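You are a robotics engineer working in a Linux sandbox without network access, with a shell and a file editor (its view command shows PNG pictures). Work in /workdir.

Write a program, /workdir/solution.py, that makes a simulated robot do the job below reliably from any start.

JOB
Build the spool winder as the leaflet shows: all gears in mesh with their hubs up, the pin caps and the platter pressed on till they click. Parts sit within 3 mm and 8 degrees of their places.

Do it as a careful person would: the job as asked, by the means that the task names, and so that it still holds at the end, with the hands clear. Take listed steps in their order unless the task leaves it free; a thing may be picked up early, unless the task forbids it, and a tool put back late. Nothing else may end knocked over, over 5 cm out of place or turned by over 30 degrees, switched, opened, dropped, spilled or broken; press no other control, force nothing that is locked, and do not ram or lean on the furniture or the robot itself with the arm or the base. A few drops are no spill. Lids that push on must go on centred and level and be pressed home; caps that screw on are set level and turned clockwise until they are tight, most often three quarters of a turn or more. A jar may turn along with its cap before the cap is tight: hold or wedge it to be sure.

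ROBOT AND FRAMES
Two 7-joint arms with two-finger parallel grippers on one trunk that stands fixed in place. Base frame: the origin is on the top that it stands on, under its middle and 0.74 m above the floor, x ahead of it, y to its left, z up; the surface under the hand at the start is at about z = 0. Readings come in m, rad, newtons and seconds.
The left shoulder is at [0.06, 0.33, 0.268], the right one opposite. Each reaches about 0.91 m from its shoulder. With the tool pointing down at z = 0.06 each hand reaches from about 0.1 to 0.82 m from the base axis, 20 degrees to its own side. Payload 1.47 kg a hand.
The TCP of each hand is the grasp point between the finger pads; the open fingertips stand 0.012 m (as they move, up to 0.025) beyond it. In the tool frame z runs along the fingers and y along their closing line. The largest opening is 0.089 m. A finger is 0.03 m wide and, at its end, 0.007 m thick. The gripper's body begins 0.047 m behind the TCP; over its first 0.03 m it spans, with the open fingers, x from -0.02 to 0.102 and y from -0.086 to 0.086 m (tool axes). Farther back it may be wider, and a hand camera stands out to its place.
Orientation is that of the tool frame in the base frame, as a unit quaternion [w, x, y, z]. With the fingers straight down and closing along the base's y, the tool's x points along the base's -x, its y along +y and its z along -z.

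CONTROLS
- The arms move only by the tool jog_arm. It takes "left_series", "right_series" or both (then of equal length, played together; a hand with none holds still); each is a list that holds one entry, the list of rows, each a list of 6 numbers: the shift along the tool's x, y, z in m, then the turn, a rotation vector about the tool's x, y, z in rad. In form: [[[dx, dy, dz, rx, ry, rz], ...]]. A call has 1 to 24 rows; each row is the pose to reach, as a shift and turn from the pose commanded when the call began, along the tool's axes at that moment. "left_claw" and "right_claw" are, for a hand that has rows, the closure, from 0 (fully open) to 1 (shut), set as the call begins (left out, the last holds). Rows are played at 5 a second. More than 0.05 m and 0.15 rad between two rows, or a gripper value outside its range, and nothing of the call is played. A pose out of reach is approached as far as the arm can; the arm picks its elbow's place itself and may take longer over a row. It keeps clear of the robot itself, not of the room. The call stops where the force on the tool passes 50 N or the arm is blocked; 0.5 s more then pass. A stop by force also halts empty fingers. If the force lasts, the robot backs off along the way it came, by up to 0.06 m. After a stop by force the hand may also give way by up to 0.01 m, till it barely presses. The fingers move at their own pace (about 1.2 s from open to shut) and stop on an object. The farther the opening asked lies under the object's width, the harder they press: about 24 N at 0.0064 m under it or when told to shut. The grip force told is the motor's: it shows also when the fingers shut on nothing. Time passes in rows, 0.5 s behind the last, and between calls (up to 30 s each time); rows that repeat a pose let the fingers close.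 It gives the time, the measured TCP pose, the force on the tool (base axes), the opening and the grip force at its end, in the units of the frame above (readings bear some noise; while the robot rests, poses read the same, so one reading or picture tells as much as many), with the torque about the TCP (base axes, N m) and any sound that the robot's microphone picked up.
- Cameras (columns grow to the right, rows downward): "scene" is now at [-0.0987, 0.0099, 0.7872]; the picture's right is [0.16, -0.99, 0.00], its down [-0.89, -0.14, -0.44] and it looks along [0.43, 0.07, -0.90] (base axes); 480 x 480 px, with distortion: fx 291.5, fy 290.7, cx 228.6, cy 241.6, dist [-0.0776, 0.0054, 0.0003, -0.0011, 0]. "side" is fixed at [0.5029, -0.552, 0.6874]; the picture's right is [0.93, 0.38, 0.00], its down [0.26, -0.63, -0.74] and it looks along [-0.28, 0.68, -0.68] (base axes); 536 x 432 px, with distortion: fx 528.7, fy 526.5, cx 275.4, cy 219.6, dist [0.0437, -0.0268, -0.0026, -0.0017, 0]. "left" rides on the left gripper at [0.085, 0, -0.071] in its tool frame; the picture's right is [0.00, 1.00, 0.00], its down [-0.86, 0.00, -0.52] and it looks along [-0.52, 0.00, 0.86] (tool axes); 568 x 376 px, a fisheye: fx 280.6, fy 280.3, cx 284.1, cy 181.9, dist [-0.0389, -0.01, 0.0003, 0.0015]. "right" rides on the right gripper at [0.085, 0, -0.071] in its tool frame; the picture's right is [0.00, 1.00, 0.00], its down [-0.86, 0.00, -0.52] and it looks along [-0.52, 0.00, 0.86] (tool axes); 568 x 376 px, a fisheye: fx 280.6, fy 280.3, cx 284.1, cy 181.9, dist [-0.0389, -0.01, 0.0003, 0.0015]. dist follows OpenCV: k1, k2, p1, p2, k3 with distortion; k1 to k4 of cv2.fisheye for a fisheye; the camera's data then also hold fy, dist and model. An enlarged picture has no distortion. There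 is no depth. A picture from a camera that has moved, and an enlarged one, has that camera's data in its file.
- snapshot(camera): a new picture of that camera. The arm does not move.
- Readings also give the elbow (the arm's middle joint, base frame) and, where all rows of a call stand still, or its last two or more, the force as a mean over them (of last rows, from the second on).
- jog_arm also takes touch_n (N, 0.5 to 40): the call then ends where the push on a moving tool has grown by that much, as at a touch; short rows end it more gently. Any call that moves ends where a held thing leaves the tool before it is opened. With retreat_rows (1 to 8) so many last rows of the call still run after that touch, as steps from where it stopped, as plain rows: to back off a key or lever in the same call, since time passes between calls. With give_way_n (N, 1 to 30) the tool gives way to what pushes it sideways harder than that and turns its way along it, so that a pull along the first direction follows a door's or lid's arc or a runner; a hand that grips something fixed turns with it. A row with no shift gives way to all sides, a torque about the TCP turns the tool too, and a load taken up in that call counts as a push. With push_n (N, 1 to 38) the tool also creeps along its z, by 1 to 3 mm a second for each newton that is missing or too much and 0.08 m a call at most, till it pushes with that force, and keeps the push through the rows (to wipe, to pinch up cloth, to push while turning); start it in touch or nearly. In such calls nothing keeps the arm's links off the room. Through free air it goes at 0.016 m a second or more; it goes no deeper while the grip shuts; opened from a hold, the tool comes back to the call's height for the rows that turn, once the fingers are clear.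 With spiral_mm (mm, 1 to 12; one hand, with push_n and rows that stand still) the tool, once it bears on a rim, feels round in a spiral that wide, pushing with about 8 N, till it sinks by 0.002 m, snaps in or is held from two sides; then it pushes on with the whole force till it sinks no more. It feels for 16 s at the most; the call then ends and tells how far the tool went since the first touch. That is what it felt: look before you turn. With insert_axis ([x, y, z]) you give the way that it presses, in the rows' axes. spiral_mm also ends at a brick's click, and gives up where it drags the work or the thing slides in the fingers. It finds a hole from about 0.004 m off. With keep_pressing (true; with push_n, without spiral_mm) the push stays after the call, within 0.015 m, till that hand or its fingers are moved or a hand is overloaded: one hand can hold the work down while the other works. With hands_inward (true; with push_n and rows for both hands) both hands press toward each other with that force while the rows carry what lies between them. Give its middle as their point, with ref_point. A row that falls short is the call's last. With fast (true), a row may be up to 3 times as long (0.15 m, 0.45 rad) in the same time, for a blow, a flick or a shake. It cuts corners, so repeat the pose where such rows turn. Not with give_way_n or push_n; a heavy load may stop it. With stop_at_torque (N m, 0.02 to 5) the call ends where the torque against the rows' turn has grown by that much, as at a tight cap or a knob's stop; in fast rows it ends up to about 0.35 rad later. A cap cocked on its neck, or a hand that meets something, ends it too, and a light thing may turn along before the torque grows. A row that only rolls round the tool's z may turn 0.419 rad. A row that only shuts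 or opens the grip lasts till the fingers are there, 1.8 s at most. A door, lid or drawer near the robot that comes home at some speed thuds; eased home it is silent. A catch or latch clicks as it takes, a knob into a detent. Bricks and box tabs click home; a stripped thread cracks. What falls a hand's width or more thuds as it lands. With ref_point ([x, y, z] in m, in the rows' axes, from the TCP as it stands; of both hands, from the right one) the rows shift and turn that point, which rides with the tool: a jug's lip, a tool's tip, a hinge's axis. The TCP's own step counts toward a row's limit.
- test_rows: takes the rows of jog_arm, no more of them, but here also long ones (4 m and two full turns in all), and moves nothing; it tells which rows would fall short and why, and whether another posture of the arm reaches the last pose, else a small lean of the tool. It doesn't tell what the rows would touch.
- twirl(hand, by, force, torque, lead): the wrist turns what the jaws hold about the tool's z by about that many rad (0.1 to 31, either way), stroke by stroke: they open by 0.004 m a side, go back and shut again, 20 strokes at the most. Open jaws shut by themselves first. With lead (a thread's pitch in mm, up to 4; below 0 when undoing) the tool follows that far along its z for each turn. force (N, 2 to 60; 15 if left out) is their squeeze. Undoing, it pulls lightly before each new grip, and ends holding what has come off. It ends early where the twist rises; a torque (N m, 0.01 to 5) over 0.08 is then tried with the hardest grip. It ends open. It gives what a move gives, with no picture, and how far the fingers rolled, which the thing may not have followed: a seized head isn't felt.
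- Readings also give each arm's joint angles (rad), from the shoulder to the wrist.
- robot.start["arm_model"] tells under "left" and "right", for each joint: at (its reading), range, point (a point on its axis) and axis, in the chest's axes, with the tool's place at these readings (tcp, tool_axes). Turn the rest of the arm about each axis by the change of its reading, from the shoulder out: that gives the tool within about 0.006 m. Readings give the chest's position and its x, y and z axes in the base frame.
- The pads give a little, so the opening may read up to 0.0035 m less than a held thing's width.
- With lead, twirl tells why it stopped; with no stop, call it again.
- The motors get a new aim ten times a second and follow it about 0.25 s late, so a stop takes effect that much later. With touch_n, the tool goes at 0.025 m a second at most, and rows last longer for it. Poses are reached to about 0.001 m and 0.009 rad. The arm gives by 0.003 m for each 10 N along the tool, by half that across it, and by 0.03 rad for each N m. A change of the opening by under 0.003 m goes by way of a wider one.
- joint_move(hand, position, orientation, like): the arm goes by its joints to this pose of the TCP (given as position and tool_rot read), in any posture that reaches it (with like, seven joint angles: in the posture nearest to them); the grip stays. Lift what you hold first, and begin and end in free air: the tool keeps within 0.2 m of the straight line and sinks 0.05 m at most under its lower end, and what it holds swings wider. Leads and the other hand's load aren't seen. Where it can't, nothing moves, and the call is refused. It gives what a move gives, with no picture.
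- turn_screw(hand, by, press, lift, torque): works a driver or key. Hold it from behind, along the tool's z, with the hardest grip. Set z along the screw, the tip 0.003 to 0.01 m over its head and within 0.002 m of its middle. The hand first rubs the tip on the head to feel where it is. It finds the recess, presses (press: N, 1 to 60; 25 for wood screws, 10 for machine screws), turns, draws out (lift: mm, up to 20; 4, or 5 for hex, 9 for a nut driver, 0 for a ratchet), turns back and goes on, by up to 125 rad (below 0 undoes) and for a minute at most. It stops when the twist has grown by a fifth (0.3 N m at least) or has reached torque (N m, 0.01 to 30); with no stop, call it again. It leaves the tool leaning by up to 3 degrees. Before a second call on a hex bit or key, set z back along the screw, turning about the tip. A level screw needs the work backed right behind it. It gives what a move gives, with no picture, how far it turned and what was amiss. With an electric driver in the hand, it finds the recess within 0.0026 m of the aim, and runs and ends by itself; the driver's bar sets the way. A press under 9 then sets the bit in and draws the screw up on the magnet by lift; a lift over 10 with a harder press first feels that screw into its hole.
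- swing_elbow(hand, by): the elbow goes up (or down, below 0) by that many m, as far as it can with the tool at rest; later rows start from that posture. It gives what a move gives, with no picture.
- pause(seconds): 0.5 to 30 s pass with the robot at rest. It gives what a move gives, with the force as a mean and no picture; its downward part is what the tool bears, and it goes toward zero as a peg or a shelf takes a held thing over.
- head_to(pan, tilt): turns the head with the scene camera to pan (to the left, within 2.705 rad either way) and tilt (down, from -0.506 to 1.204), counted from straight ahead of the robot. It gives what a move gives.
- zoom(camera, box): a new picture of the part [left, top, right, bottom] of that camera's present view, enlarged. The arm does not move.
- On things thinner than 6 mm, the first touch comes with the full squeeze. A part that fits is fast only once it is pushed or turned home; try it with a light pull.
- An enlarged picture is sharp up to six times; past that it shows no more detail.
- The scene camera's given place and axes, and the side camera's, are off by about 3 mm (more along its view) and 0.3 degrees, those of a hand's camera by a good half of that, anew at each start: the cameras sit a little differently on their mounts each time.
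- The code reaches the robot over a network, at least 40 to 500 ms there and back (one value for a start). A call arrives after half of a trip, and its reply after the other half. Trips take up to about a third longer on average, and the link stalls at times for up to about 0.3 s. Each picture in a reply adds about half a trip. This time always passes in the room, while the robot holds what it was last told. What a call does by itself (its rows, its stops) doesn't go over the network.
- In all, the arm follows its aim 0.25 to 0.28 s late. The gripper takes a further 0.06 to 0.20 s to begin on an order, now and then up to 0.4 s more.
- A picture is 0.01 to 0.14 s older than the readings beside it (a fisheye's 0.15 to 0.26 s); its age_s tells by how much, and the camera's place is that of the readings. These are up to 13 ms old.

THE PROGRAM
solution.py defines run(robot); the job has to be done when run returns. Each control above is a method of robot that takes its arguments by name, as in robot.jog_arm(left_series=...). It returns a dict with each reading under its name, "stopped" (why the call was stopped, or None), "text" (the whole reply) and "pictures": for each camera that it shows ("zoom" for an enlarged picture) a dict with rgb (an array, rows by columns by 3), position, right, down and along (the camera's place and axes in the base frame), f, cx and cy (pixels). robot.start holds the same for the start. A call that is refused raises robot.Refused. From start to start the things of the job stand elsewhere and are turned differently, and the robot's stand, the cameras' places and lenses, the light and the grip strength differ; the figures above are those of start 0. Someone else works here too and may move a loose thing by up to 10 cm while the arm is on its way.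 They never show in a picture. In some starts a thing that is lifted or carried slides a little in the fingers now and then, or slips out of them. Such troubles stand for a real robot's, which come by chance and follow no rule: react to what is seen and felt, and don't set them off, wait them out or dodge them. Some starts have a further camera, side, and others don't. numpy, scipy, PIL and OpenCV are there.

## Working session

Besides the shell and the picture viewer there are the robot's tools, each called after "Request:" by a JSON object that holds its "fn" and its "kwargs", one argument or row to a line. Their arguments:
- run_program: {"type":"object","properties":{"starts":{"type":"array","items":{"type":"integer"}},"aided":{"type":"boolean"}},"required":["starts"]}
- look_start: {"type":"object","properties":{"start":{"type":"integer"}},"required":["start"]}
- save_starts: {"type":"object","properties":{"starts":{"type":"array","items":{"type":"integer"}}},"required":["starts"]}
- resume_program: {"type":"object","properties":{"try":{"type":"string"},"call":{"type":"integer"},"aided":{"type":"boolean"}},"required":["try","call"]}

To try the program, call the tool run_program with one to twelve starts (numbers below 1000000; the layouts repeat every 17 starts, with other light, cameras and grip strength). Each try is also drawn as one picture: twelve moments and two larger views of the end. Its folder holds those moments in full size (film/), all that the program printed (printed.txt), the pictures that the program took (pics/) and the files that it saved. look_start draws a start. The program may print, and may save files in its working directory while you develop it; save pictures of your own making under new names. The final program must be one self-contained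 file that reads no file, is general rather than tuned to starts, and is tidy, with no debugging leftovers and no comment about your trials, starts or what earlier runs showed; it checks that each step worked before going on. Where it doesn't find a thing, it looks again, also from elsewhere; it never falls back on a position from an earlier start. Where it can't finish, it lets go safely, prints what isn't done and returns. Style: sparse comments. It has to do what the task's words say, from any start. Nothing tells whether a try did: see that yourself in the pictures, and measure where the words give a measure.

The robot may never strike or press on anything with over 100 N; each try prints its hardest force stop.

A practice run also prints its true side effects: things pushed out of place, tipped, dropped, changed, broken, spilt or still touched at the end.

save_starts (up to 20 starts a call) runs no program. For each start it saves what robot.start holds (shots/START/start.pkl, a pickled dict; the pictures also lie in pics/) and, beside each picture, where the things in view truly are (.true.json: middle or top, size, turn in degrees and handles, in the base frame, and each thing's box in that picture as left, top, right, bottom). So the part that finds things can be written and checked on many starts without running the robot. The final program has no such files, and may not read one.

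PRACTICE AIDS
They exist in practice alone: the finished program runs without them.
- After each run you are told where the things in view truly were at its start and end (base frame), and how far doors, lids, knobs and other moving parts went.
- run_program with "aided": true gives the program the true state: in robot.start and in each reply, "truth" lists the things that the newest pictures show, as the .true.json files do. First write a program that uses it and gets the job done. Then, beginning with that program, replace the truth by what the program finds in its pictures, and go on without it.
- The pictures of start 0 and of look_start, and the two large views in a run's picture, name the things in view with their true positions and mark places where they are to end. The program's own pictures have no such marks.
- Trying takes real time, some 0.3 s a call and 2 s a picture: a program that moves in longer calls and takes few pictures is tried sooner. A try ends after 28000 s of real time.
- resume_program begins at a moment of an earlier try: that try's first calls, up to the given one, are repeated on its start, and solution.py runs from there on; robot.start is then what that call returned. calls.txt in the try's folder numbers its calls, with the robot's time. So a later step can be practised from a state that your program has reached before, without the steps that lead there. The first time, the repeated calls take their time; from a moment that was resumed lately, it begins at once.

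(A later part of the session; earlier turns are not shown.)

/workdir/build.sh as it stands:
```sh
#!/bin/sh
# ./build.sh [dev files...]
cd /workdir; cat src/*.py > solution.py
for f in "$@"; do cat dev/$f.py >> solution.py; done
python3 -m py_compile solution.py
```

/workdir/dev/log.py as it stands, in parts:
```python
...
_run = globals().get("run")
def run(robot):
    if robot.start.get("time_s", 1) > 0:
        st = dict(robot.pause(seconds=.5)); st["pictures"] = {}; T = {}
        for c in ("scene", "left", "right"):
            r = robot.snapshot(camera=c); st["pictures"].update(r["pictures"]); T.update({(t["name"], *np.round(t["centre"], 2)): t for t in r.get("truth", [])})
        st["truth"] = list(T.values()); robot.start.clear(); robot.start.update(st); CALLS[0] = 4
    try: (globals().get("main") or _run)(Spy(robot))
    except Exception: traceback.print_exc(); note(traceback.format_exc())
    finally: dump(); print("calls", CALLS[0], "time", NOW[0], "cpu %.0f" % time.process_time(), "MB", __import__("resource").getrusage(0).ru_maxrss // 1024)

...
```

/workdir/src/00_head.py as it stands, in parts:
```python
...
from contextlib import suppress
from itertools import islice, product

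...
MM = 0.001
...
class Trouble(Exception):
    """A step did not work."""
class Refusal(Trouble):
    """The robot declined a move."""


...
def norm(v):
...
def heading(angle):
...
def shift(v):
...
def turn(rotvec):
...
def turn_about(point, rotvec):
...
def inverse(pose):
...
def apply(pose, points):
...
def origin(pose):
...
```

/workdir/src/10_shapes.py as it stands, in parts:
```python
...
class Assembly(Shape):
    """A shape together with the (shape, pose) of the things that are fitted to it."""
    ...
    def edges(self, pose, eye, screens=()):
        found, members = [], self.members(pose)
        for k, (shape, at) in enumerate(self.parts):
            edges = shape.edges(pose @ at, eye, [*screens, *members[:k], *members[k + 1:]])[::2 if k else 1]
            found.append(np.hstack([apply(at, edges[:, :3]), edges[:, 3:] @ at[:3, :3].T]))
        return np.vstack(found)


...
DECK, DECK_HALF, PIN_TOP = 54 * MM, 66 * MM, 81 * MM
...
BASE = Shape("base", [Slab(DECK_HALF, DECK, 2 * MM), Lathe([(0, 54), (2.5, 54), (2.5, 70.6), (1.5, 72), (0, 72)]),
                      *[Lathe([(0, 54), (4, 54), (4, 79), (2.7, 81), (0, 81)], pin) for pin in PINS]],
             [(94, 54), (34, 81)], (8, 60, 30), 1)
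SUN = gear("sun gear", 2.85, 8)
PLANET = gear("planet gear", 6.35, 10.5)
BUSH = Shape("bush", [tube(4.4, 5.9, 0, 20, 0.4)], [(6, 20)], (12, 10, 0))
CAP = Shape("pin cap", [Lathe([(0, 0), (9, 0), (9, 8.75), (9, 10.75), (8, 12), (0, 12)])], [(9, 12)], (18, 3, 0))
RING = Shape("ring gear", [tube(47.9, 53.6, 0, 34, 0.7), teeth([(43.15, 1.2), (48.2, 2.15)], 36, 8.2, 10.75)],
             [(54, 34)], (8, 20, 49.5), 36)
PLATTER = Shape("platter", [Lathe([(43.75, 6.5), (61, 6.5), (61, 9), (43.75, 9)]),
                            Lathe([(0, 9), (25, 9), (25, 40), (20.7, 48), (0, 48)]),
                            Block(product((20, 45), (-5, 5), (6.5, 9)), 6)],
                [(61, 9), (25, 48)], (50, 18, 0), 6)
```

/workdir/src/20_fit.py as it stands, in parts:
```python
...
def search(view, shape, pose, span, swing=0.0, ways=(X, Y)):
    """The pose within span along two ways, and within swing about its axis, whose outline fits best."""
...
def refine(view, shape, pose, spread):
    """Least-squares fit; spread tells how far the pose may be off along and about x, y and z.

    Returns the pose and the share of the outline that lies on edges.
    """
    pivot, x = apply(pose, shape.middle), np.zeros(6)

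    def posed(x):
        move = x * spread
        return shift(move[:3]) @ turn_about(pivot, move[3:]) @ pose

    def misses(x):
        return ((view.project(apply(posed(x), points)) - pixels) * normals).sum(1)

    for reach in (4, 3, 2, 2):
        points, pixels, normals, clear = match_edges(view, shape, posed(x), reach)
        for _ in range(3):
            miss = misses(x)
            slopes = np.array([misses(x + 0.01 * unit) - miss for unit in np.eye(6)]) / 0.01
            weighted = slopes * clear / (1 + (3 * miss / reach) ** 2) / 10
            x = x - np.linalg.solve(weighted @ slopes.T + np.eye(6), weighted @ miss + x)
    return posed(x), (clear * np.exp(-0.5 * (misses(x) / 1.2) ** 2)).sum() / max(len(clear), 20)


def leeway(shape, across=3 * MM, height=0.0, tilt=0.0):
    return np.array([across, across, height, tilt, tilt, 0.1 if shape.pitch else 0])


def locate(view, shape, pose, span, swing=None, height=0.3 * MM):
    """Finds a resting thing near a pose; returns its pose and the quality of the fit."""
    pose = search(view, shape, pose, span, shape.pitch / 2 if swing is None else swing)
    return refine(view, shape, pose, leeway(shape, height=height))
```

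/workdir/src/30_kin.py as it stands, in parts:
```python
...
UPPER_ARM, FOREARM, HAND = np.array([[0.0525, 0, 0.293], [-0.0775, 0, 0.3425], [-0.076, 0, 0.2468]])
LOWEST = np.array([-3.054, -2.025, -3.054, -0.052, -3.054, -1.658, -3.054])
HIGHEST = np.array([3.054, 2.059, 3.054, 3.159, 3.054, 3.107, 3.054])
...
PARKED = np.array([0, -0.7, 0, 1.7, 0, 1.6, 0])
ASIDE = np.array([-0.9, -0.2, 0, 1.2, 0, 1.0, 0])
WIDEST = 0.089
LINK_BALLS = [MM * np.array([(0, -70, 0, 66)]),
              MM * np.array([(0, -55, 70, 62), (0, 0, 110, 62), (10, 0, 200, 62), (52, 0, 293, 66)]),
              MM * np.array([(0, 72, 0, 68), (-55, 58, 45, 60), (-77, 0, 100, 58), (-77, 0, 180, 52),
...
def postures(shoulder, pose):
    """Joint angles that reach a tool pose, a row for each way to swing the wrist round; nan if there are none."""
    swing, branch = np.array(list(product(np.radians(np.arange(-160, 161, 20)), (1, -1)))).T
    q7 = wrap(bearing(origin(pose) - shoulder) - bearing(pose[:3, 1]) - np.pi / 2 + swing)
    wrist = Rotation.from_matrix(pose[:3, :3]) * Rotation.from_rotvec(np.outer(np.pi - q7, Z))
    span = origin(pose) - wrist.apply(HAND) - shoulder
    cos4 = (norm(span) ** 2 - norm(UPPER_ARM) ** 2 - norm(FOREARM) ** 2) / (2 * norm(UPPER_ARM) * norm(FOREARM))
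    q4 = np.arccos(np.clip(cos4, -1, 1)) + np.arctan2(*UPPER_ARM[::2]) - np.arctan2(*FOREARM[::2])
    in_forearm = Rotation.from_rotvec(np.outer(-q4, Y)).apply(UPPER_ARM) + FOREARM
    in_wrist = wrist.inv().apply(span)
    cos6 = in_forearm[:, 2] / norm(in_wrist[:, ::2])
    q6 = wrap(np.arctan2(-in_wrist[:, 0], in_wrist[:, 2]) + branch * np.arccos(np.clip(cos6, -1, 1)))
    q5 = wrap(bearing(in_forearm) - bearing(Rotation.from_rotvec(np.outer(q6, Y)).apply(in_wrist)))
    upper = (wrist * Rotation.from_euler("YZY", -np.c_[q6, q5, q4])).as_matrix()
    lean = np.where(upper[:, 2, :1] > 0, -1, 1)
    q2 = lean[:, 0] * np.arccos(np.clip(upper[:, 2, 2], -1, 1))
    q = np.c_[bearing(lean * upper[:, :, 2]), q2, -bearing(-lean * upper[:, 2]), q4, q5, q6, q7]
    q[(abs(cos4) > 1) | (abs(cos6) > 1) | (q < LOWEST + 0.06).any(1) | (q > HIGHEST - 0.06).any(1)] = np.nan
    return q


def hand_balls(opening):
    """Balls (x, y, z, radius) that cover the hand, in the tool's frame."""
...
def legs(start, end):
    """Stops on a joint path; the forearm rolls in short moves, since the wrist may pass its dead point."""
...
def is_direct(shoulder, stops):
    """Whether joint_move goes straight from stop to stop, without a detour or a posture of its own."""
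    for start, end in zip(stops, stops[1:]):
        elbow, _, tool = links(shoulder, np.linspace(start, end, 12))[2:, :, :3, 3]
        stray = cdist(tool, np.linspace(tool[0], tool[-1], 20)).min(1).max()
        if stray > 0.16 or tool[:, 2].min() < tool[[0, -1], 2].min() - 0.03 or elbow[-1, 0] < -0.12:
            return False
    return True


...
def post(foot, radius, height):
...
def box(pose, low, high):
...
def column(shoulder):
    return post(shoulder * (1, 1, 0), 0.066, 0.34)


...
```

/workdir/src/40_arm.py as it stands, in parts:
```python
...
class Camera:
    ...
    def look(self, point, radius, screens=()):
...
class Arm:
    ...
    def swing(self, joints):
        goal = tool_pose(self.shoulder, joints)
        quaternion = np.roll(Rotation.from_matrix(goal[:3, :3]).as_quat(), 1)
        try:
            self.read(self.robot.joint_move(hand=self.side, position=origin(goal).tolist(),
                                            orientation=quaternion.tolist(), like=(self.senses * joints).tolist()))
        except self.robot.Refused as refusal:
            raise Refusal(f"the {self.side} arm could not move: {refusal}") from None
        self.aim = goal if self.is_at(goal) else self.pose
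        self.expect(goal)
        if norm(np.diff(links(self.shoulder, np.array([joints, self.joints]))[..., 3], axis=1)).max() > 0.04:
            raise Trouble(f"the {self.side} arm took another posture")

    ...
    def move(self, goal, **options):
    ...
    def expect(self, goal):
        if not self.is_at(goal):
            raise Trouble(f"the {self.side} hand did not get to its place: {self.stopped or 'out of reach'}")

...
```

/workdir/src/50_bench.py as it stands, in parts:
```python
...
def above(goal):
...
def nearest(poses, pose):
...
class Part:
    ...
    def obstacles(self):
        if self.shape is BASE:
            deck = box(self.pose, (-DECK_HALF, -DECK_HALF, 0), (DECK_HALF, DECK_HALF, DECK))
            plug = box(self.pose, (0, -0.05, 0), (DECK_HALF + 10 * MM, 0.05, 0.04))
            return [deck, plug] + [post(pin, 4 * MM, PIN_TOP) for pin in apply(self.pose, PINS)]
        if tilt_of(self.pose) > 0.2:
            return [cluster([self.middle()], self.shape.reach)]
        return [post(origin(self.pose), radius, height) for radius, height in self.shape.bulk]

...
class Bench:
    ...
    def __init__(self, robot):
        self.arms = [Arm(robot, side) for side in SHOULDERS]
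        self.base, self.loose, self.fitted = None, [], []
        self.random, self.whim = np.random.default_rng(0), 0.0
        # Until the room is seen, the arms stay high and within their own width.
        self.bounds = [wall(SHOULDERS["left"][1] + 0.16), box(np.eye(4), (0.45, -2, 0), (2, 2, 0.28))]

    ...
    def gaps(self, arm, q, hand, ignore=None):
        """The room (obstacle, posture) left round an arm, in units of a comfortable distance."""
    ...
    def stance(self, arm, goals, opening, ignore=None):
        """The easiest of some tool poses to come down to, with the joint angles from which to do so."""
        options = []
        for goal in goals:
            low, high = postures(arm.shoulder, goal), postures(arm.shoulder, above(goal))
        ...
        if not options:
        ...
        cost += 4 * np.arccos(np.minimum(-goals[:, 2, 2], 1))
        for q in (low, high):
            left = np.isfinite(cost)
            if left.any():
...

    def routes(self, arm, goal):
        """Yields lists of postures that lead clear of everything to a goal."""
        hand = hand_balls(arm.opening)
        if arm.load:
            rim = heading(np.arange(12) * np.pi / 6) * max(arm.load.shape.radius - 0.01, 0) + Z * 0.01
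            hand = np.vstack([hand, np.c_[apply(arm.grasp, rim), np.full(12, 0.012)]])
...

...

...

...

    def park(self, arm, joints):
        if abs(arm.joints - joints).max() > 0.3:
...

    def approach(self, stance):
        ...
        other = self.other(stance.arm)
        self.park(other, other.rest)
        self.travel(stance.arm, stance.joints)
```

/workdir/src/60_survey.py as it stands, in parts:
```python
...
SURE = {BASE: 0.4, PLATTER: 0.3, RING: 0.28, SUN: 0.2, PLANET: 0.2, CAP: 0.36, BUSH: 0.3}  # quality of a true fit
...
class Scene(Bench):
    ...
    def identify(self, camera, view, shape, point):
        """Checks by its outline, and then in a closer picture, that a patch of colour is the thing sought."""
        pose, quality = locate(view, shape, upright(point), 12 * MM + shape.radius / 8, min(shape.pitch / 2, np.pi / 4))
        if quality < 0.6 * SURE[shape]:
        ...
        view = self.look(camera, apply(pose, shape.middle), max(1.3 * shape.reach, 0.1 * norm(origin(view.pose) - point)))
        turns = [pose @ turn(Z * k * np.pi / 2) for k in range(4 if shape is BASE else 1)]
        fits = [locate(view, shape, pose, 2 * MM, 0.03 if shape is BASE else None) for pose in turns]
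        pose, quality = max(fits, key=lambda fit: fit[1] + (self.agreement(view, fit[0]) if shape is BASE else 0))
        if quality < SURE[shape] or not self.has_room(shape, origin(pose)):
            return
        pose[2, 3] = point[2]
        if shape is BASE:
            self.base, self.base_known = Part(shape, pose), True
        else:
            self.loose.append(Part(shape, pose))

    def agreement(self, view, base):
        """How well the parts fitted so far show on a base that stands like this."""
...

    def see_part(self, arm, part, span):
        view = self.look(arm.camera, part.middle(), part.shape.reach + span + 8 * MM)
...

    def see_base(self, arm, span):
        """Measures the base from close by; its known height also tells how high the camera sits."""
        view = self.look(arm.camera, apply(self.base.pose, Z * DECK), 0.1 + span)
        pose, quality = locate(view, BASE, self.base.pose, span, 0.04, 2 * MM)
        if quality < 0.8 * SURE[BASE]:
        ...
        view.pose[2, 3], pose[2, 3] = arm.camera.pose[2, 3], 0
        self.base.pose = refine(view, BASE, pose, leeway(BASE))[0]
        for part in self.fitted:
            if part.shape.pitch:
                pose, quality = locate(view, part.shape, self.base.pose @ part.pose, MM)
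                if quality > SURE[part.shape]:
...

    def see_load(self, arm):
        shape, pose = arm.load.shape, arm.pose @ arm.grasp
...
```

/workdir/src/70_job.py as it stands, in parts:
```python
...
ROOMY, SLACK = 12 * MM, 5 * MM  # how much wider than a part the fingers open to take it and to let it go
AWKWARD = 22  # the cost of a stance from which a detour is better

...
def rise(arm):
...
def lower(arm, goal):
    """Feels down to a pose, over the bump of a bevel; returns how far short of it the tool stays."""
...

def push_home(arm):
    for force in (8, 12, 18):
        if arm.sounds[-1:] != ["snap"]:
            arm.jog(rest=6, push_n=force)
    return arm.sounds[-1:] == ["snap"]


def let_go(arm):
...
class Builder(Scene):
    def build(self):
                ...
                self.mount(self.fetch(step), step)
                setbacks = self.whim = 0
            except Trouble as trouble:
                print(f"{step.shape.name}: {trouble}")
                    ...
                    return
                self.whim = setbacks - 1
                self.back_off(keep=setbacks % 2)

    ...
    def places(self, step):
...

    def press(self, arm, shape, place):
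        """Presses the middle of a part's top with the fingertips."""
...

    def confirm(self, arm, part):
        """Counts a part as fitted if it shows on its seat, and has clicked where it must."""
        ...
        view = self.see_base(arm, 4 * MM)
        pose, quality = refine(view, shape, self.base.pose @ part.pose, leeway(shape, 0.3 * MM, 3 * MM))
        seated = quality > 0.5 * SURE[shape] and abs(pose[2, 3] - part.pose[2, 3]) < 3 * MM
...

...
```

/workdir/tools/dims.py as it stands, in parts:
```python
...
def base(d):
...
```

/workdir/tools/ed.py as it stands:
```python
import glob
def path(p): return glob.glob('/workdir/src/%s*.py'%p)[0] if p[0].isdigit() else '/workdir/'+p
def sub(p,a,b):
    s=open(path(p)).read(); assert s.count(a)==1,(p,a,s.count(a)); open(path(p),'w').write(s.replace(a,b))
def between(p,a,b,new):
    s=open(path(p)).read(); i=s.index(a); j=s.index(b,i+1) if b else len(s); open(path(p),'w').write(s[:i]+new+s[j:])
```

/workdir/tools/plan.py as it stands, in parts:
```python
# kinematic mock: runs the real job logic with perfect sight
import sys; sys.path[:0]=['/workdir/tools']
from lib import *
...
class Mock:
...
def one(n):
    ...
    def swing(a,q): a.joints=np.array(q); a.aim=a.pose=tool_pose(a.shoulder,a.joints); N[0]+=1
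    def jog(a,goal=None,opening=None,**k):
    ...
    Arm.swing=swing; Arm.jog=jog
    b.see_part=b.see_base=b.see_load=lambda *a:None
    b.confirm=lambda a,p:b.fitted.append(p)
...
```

```bash
cd /workdir && python3 - <<'EOF'
import sys; sys.path[:0]=['/workdir/tools']
from ed import *
sub('00','from itertools import islice, product','from itertools import product')
sub('00','"""The robot declined a move."""','"""An arm cannot go where it is sent."""')
sub('10','[::2 if k else 1]','')
# kinematics: no postures with the elbow far behind
sub('30','''    q[(abs(cos4) > 1) | (abs(cos6) > 1) | (q < LOWEST + 0.06).any(1) | (q > HIGHEST - 0.06).any(1)] = np.nan''','''    beyond = ((q < LOWEST + 0.06) | (q > HIGHEST - 0.06)).any(1) | (shoulder[0] + upper[:, 0] @ UPPER_ARM < REARMOST)
    q[(abs(cos4) > 1) | (abs(cos6) > 1) | beyond] = np.nan''')
sub('30','elbow[-1, 0] < -0.12','elbow[-1, 0] < REARMOST')
sub('30','WIDEST = 0.089\n','WIDEST = 0.089\nREARMOST = -0.12  # joint_move does not take an elbow behind this\n')
sub('30','(0, -70, 0, 66)','(0, -70, 0, 62)')
sub('30','post(shoulder * (1, 1, 0), 0.066, 0.34)','post(shoulder * (1, 1, 0), 0.07, 0.34)')
between('50','    def routes(','    def park(','''    def route(self, arm, goal, direct):
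        """Postures that lead clear of everything to a goal; ways grow at random from both ends till they meet."""
        hand = hand_balls(arm.opening)
        if arm.load:
            rim = heading(np.arange(12) * np.pi / 6) * max(arm.load.shape.radius - 0.01, 0) + Z * 0.01
            hand = np.vstack([hand, np.c_[apply(arm.grasp, rim), np.full(12, 0.012)]])
        needed = np.minimum(self.gaps(arm, np.array([arm.joints, goal]), hand).min(1) - 0.1, 1)

        def clear(a, b):
            path = np.linspace(a, b, 3 + int(abs(a - b).max() / 0.06))
            return is_direct(arm.shoulder, legs(a, b)) and (self.gaps(arm, path, hand).min(1) > needed).all()

        if direct and clear(arm.joints, goal):
            return [goal]
        outward, inward = [[arm.joints]], [[goal]]
        for attempt in range(600):
            ways, others = (outward, inward) if attempt % 2 else (inward, outward)
            blend = self.random.dirichlet([1, 1, 1]) @ [arm.joints, goal, PARKED]
            via = np.clip(blend + self.random.normal(0, min(attempt / 150, 0.8), 7), LOWEST + 0.2, HIGHEST - 0.2)
            way, other = (min(side, key=lambda way: norm(way[-1] - via) + len(way) / 2) for side in (ways, others))
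            via = way[-1] + (via - way[-1]) * self.random.choice([1, 0.3])
            if clear(way[-1], via):
                ways.append([*way, via])
                if clear(other[-1], via):
                    return [*way, via, *other[::-1]][::1 if ways is outward else -1][1:]
        raise Refusal(f"no way was found for the {arm.side} arm")

    def travel(self, arm, goal):
        for attempt in range(4):
            route = self.route(arm, goal, direct=attempt == 0)
            with suppress(Refusal):
                for stop in route:
                    for joints in legs(arm.joints, stop)[1:]:
                        arm.swing(joints)
                return
        raise Refusal(f"the {arm.side} arm declines the way")

''')
sub('50','''        for q in (low, high):
''','''        for snag in self.snags:
            cost += 15 * (snag.arm is arm) * np.exp(-norm((high - snag.joints) * [2, 2, 2, 2, 2, 2, 0.3]) ** 2)
        for q in (low, high):
''')
sub('50','''        self.random, self.whim = np.random.default_rng(0), 0.0
''','''        self.random, self.whim = np.random.default_rng(0), 0.0
        self.latest, self.snags = None, []
''')
sub('50','''        self.park(other, other.rest)
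        self.travel''','''        self.park(other, other.rest)
        self.latest = stance
        self.travel''')
sub('50','''            plug = box(self.pose, (0, -0.05, 0), (DECK_HALF + 10 * MM, 0.05, 0.04))
            return [deck, plug]''','''            knob = box(self.pose, (0, -0.055, 0), (DECK_HALF + 12 * MM, 0.055, 0.045))
            return [deck, knob]''')
sub('40','raise Trouble(f"the {self.side} arm took another posture")','raise Refusal(f"the {self.side} arm took another posture")')
sub('40','''            raise Trouble(f"the {self.side} hand did not get to its place: {self.stopped or 'out of reach'}")''','''            raise Trouble(f"the {self.side} hand met something") if self.stopped else Refusal("a pose is out of reach")''')
# survey
sub('60','12 * MM + shape.radius / 8','10 * MM + shape.radius / (3 if shape is RING else 7)')
between('60','        turns = [pose @ turn','        if quality < SURE[shape] or','''        if shape is BASE:
            fits = [locate(view, self.assembly(), pose @ turn(Z * k * np.pi / 2), 2 * MM, 0.03) for k in range(4)]
            pose, quality = max(fits, key=lambda fit: fit[1])
        else:
            pose, quality = locate(view, shape, pose, 2 * MM)
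''')
between('60','    def agreement(','    def see_part(','''    def assembly(self):
        return Assembly(BASE, [(part.shape, part.pose) for part in self.fitted if part.shape in (BUSH, CAP, RING)])

''')
sub('60','locate(view, BASE, self.base.pose, span, 0.04, 2 * MM)','locate(view, self.assembly(), self.base.pose, span, 0.04, 2 * MM)')
sub('60','refine(view, BASE, pose, leeway(BASE))[0]','refine(view, self.assembly(), pose, leeway(BASE))[0]')
sub('60','''            if part.shape.pitch:
                pose, quality = locate''','''            if part.shape in (SUN, PLANET):
                pose, quality = locate''')
between('60','    def see_load(','','''    def see_load(self, arm, slide=3 * MM):
        """Measures the load in the fingers; its height is in doubt only if it has shifted in the picture."""
        shape, before = arm.load.shape, arm.pose @ arm.grasp
        view = self.look(arm.camera, apply(before, shape.middle), shape.reach + 12 * MM)
        pose = search(view, shape, before, 7 * MM, shape.pitch / 4)
        pose, quality = refine(view, shape, pose, leeway(shape, tilt=0.02))
        if slide and (norm(origin(pose - before)) > 0.7 * MM or quality < SURE[shape]):
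            pose, quality = refine(view, shape, pose, leeway(shape, slide, slide, 0.1))
        if quality < 0.7 * SURE[shape]:
            raise Trouble(f"the {shape.name} does not sit in the fingers as it did")
        arm.grasp = inverse(arm.pose) @ pose


''')
# job
sub('70','''                setbacks = self.whim = 0
''','''                setbacks, self.whim, self.snags = 0, 0, []
''')
sub('70','''                self.whim = setbacks - 1
''','''                if isinstance(trouble, Refusal) and self.latest:
                    self.snags.append(self.latest)
                self.whim = setbacks - 1
''')
sub('70','''arm.opening
        arm.move(above(arm.aim), step=0.02)''','''arm.opening
        self.see_load(arm, slide=0)
        arm.move(above(arm.aim), step=0.02)''')
between('70','        for _ in range(3):\n            place = self.line_up','    def press(','''        for _ in range(3):
            place = self.line_up(arm, step, place, 3 * MM)
            arm.sounds.clear()
            if self.insert(arm, place):
                break
            feel_height(arm, step.entry)
            arm.move(shift(Z * (step.entry + 6 * MM - (arm.pose @ arm.grasp)[2, 3])) @ arm.aim, step=4 * MM)
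        else:
            raise Trouble(f"the {shape.name} did not go on")
        part = Part(let_go(arm).shape, inverse(self.base.pose) @ place)
        if shape is PLATTER and not has_clicked(arm):
            self.press(arm, shape, place)
        rise(arm)
        self.confirm(arm, part)

    def line_up(self, arm, step, place, span):
        """Holds the load just over its place as the pictures now show both; returns that place."""
        self.see_base(arm, span)
        self.see_load(arm)
        place = nearest(self.places(step), place)
        if step.shape is PLATTER:
            place[:2, 3] = apply(self.base.pose, origin(self.fitted[-1].pose) / 2)[:2]
        arm.move(shift(Z * (step.entry + 6 * MM - place[2, 3])) @ place @ inverse(arm.grasp), step=8 * MM, rest=1)
        return place

    def insert(self, arm, place):
        shape, goal = arm.load.shape, place @ inverse(arm.grasp)
        short = lower(arm, goal)
        for twist in np.array([0.25, -0.25, 0.5]) * shape.pitch if shape in (PLANET, RING) else ():
            if HOME < short < 13 * MM:
                turned = turn_about(origin(place), Z * twist) @ goal
                arm.move(shift(Z * (short + 2 * MM)) @ turned, step=2 * MM)
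                short = lower(arm, turned)
        return short < HOME and (shape is not CAP or push_home(arm))

''')
sub('70','''def push_home(arm):
    for force in (8, 12, 18):
        if arm.sounds[-1:] != ["snap"]:
            arm.jog(rest=6, push_n=force)
    return arm.sounds[-1:] == ["snap"]
''','''def feel_height(arm, rim):
    """A load that has come to stand on a rim tells how far along the camera's line of sight it is."""
    load = arm.pose @ arm.grasp
    sight, error = origin(load - arm.camera.pose), rim - load[2, 3]
    if abs(error) < 3.5 * MM:
        arm.grasp = inverse(arm.pose) @ shift(sight * error / sight[2]) @ load


def has_clicked(arm):
    return arm.sounds[-1:] == ["snap"]


def push_home(arm):
    for force in (8, 12, 18):
        if not has_clicked(arm):
            arm.jog(rest=6, push_n=force)
    return has_clicked(arm)
''')
sub('70','AWKWARD = ','HOME = 3 * MM  # how near to its seat a part counts as on\nAWKWARD = ')
between('70','''        pose, quality = refine(view, shape, self.base.pose @ part.pose''','def run(','''        pose, quality = locate(view, shape, self.base.pose @ part.pose, shape.radius / 20, shape.pitch / 4, HOME)
        seated = quality > 0.5 * SURE[shape] and abs(pose[2, 3] - part.pose[2, 3]) < HOME
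        if not seated or shape in (CAP, PLATTER) and not has_clicked(arm):
            self.fitted.remove(part)
            self.loose.append(Part(shape, pose))
            raise Trouble(f"the {shape.name} is not home")
        if shape is RING:
            part.pose = inverse(self.base.pose) @ locate(view, shape, self.base.pose @ part.pose, 2 * MM)[0]


''')
EOF
./build.sh log && OMP_NUM_THREADS=1 python3 tools/plan.py
```

```text
multiprocessing.pool.RemoteTraceback: 
"""
Traceback (most recent call last):
  File "/workdir/tools/plan.py", line 33, in one
    while step:=b.next_step(): b.mount(b.fetch(step),step)
                                       ~~~~~~~^^^^^^
  File "/workdir/solution.py", line 1164, in fetch
    return self.pick(part, stance)
           ~~~~~~~~~^^^^^^^^^^^^^^
  File "/workdir/solution.py", line 1194, in pick
    self.see_load(arm, slide=0)
    ~~~~~~~~~~~~~^^^^^^^^^^^^^^
TypeError: one.<locals>.<lambda>() got an unexpected keyword argument 'slide'
"""

The above exception was the direct cause of the following exception:

Traceback (most recent call last):
  File "/workdir/tools/plan.py", line 38, in <module>
    for r in Pool(2).imap(one,list(map(int,sys.argv[1:])) or range(17)): print(r,flush=True)
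             ~~~~~~~~~~~~^^^^^^^^^^^^^^^^^^^^^^^^^^^^^^^^^^^^^^^^^^^^^^
TypeError: one.<locals>.<lambda>() got an unexpected keyword argument 'slide'
```

```bash
cd /workdir && sed -i 's/b.see_load=lambda \*a:None/b.see_load=lambda *a,**k:None/' tools/plan.py && OMP_NUM_THREADS=1 python3 tools/plan.py
```

```text
0 11s sun:L1>L4 bush:R3(4)>R7 bush:R8>R6 bush:L3/16>L3/16 bush:R1>R6 plan:R1>R6 plan:R1>R5 plan:L1>L8 cap:R3>R4 cap:R4>R4 cap:R7>R4 ring:R3>R1 plat:L3>L2
1 8s sun:L1>L4 bush:L1>L6 bush:L11q-2.7(7)>L8(7) bush:L11q-2.7(7)>L7(7) plan:L1>L5 plan:L2>L5 plan:L8q2.6(7)>L6(7) cap:L3>L4 cap:L3>L4 cap:L11q-2.7(7)>L5(7) ring:L7q-2.6(7)>L2(9) plat:L1>L1
2 9s sun:R1>R3 bush:R1>R7 bush:R1>R7 bush:R6/32>R4/32 bush:R1>R7 plan:R0>R5 plan:R1>R7 plan:R3>R7 cap:R3>R4 cap:R3>R5 cap:R4>R5 ring:R6q-0.9>R2(4) plat:L1>L3
3 9s sun:R3>R7 bush:L1>L8 bush:L2>L8 bush:R1>R9 plan:L1>L5 plan:L1>L6 plan:R2>R9 cap:L3>L4 cap:L3>L6 cap:R3>R6 ring:L4(4)>L2 plat:L2>L3
4 9s sun:L1>L6 bush:R1>R7 bush:R1>R7 bush:R3>R8 plan:R1>R6 plan:R1>R6 plan:R1>R5 cap:R3>R4 cap:R4>R4 cap:R6q-0.6>R5 ring:L13q-2.9(10)>L2(9) plat:L1>L3
5 11s sun:L1>L5 bush:L1>L7 bush:L1>L7 bush:L5>L7 plan:L1>L5 plan:L8q-2.7(7)>L5(7) plan:L8q2.6(7)>L7(7) cap:L4>L4 cap:L16q-2.5(7)>L4(7) cap:R5/16(4)>R7/16 cap:L3>L4 ring:L8q-2.7(8)>L2(9) plat:L0>L1
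6 10s sun:R1>R5 bush:L1>L6 bush:R1>R7 bush:R4/32>R4/32 bush:L1>L7 plan:L0>L5 plan:R1>R6 plan:R3>R7 cap:L3>L4 cap:L3>L4 cap:R3>R5 ring:L8>L2 plat:L1>L1
7 10s sun:R3(6)>R5 bush:R1>R7 bush:R1>R7 bush:R3>R9 plan:R1>R6 plan:R2>R6 plan:R5/32>R4/32 plan:R1>R8 cap:R3>R4 cap:R3>R5 cap:R8>R6 ring:R6q-0.9>R2 plat:L2>L8q2.6(8)
8 8s sun:L13q2.7(9)>L13q-2.7(16) bush:L1(7)>L14q-2.7(7) bush:L1(7)>L14q-2.7(7) bush:L2(7)>L19q-2.6(7) plan:L1(7)>L13q-2.7(7) plan:L1(7)>L12q-2.7(7) plan:L3(7)>L18q-2.7(7) cap:L3(7)>L11q-2.7(7) cap:L3(7)>L11q-2.7(7) cap:L9(8)>L15q-2.7(8) ring:L1(7)>L9q-2.6(7) plat:L0(7)>L9q-2.7(7)
9 8s sun:L3>L3 bush:R1>R7 bush:R1>R7 bush:R1>R7 plan:L0>L6 plan:L1>L7 plan:R5(5)>R5 cap:L3>L4 cap:R3>R4 cap:R4>R4 ring:R8q-1.1(4)>R2(4) plat:L1>L2
10 11s sun:R8(7)>R4 bush:R1>R7 bush:R1>R7 bush:R8>R7 plan:R1>R4 plan:R1>R6 plan:L1>L7 cap:R3>R4 cap:R3>R4 cap:R4>R4 ring:R5/32>R3/32 ring:R0>R2 plat:L3>L3
11 8s sun:R8(5)>R3 bush:R1>R6 bush:R3>R7 bush:R7>R7 plan:R0>R5 plan:L1>L7 plan:R1>R5 cap:R3>R4 cap:R3>R5 cap:R4>R5 ring:L6>L2 plat:L0>L2
12 10s sun:R1>R3 bush:R1>R6 bush:R2>R6 bush:R2>R7 plan:R1>R4 plan:R2>R5 plan:R8q-2.6(7)>R6(7) cap:R3>R4 cap:R3>R4 cap:R10q2.6(7)>R5(7) ring:R3>R1 plat:L5(4)>L10q-2.8(7)
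13 9s sun:L1>L9 bush:R1>R8 bush:L1>L9 bush:R1>R9q-0.6 plan:R1>R7 plan:L1(4)>L7 plan:R15 !!! no way was found for the right arm [array([0.03, 0.13])]
14 10s sun:R4/32>R4/32 sun:L1>L5 bush:L1>L7 bush:L1>L7 bush:L1>L8 plan:L1>L6 plan:R1>R6 plan:R1>R6 cap:R3>R4 cap:L3>L4 cap:L3>L5 ring:R2(5)>R2 plat:L1>L1
15 9s sun:R1>R4 bush:R1>R7 bush:R1>R8 bush:R1>R8 plan:R1>R5 plan:R1>R7 plan:R1>R8 cap:R3>R4 cap:R3>R5 cap:R4>R6 ring:R7q-1.0>R2 plat:L1>L8q2.6(7)
16 11s sun:R1>R3 bush:R1>R7 bush:R1>R6 bush:L1>L11 plan:R1>R5 plan:R1>R6 plan:R5>R5 cap:R3>R4 cap:R3>R4 cap:R6>R5 ring:L5/32>L3/32 ring:R0>R2 plat:L4>L4
```

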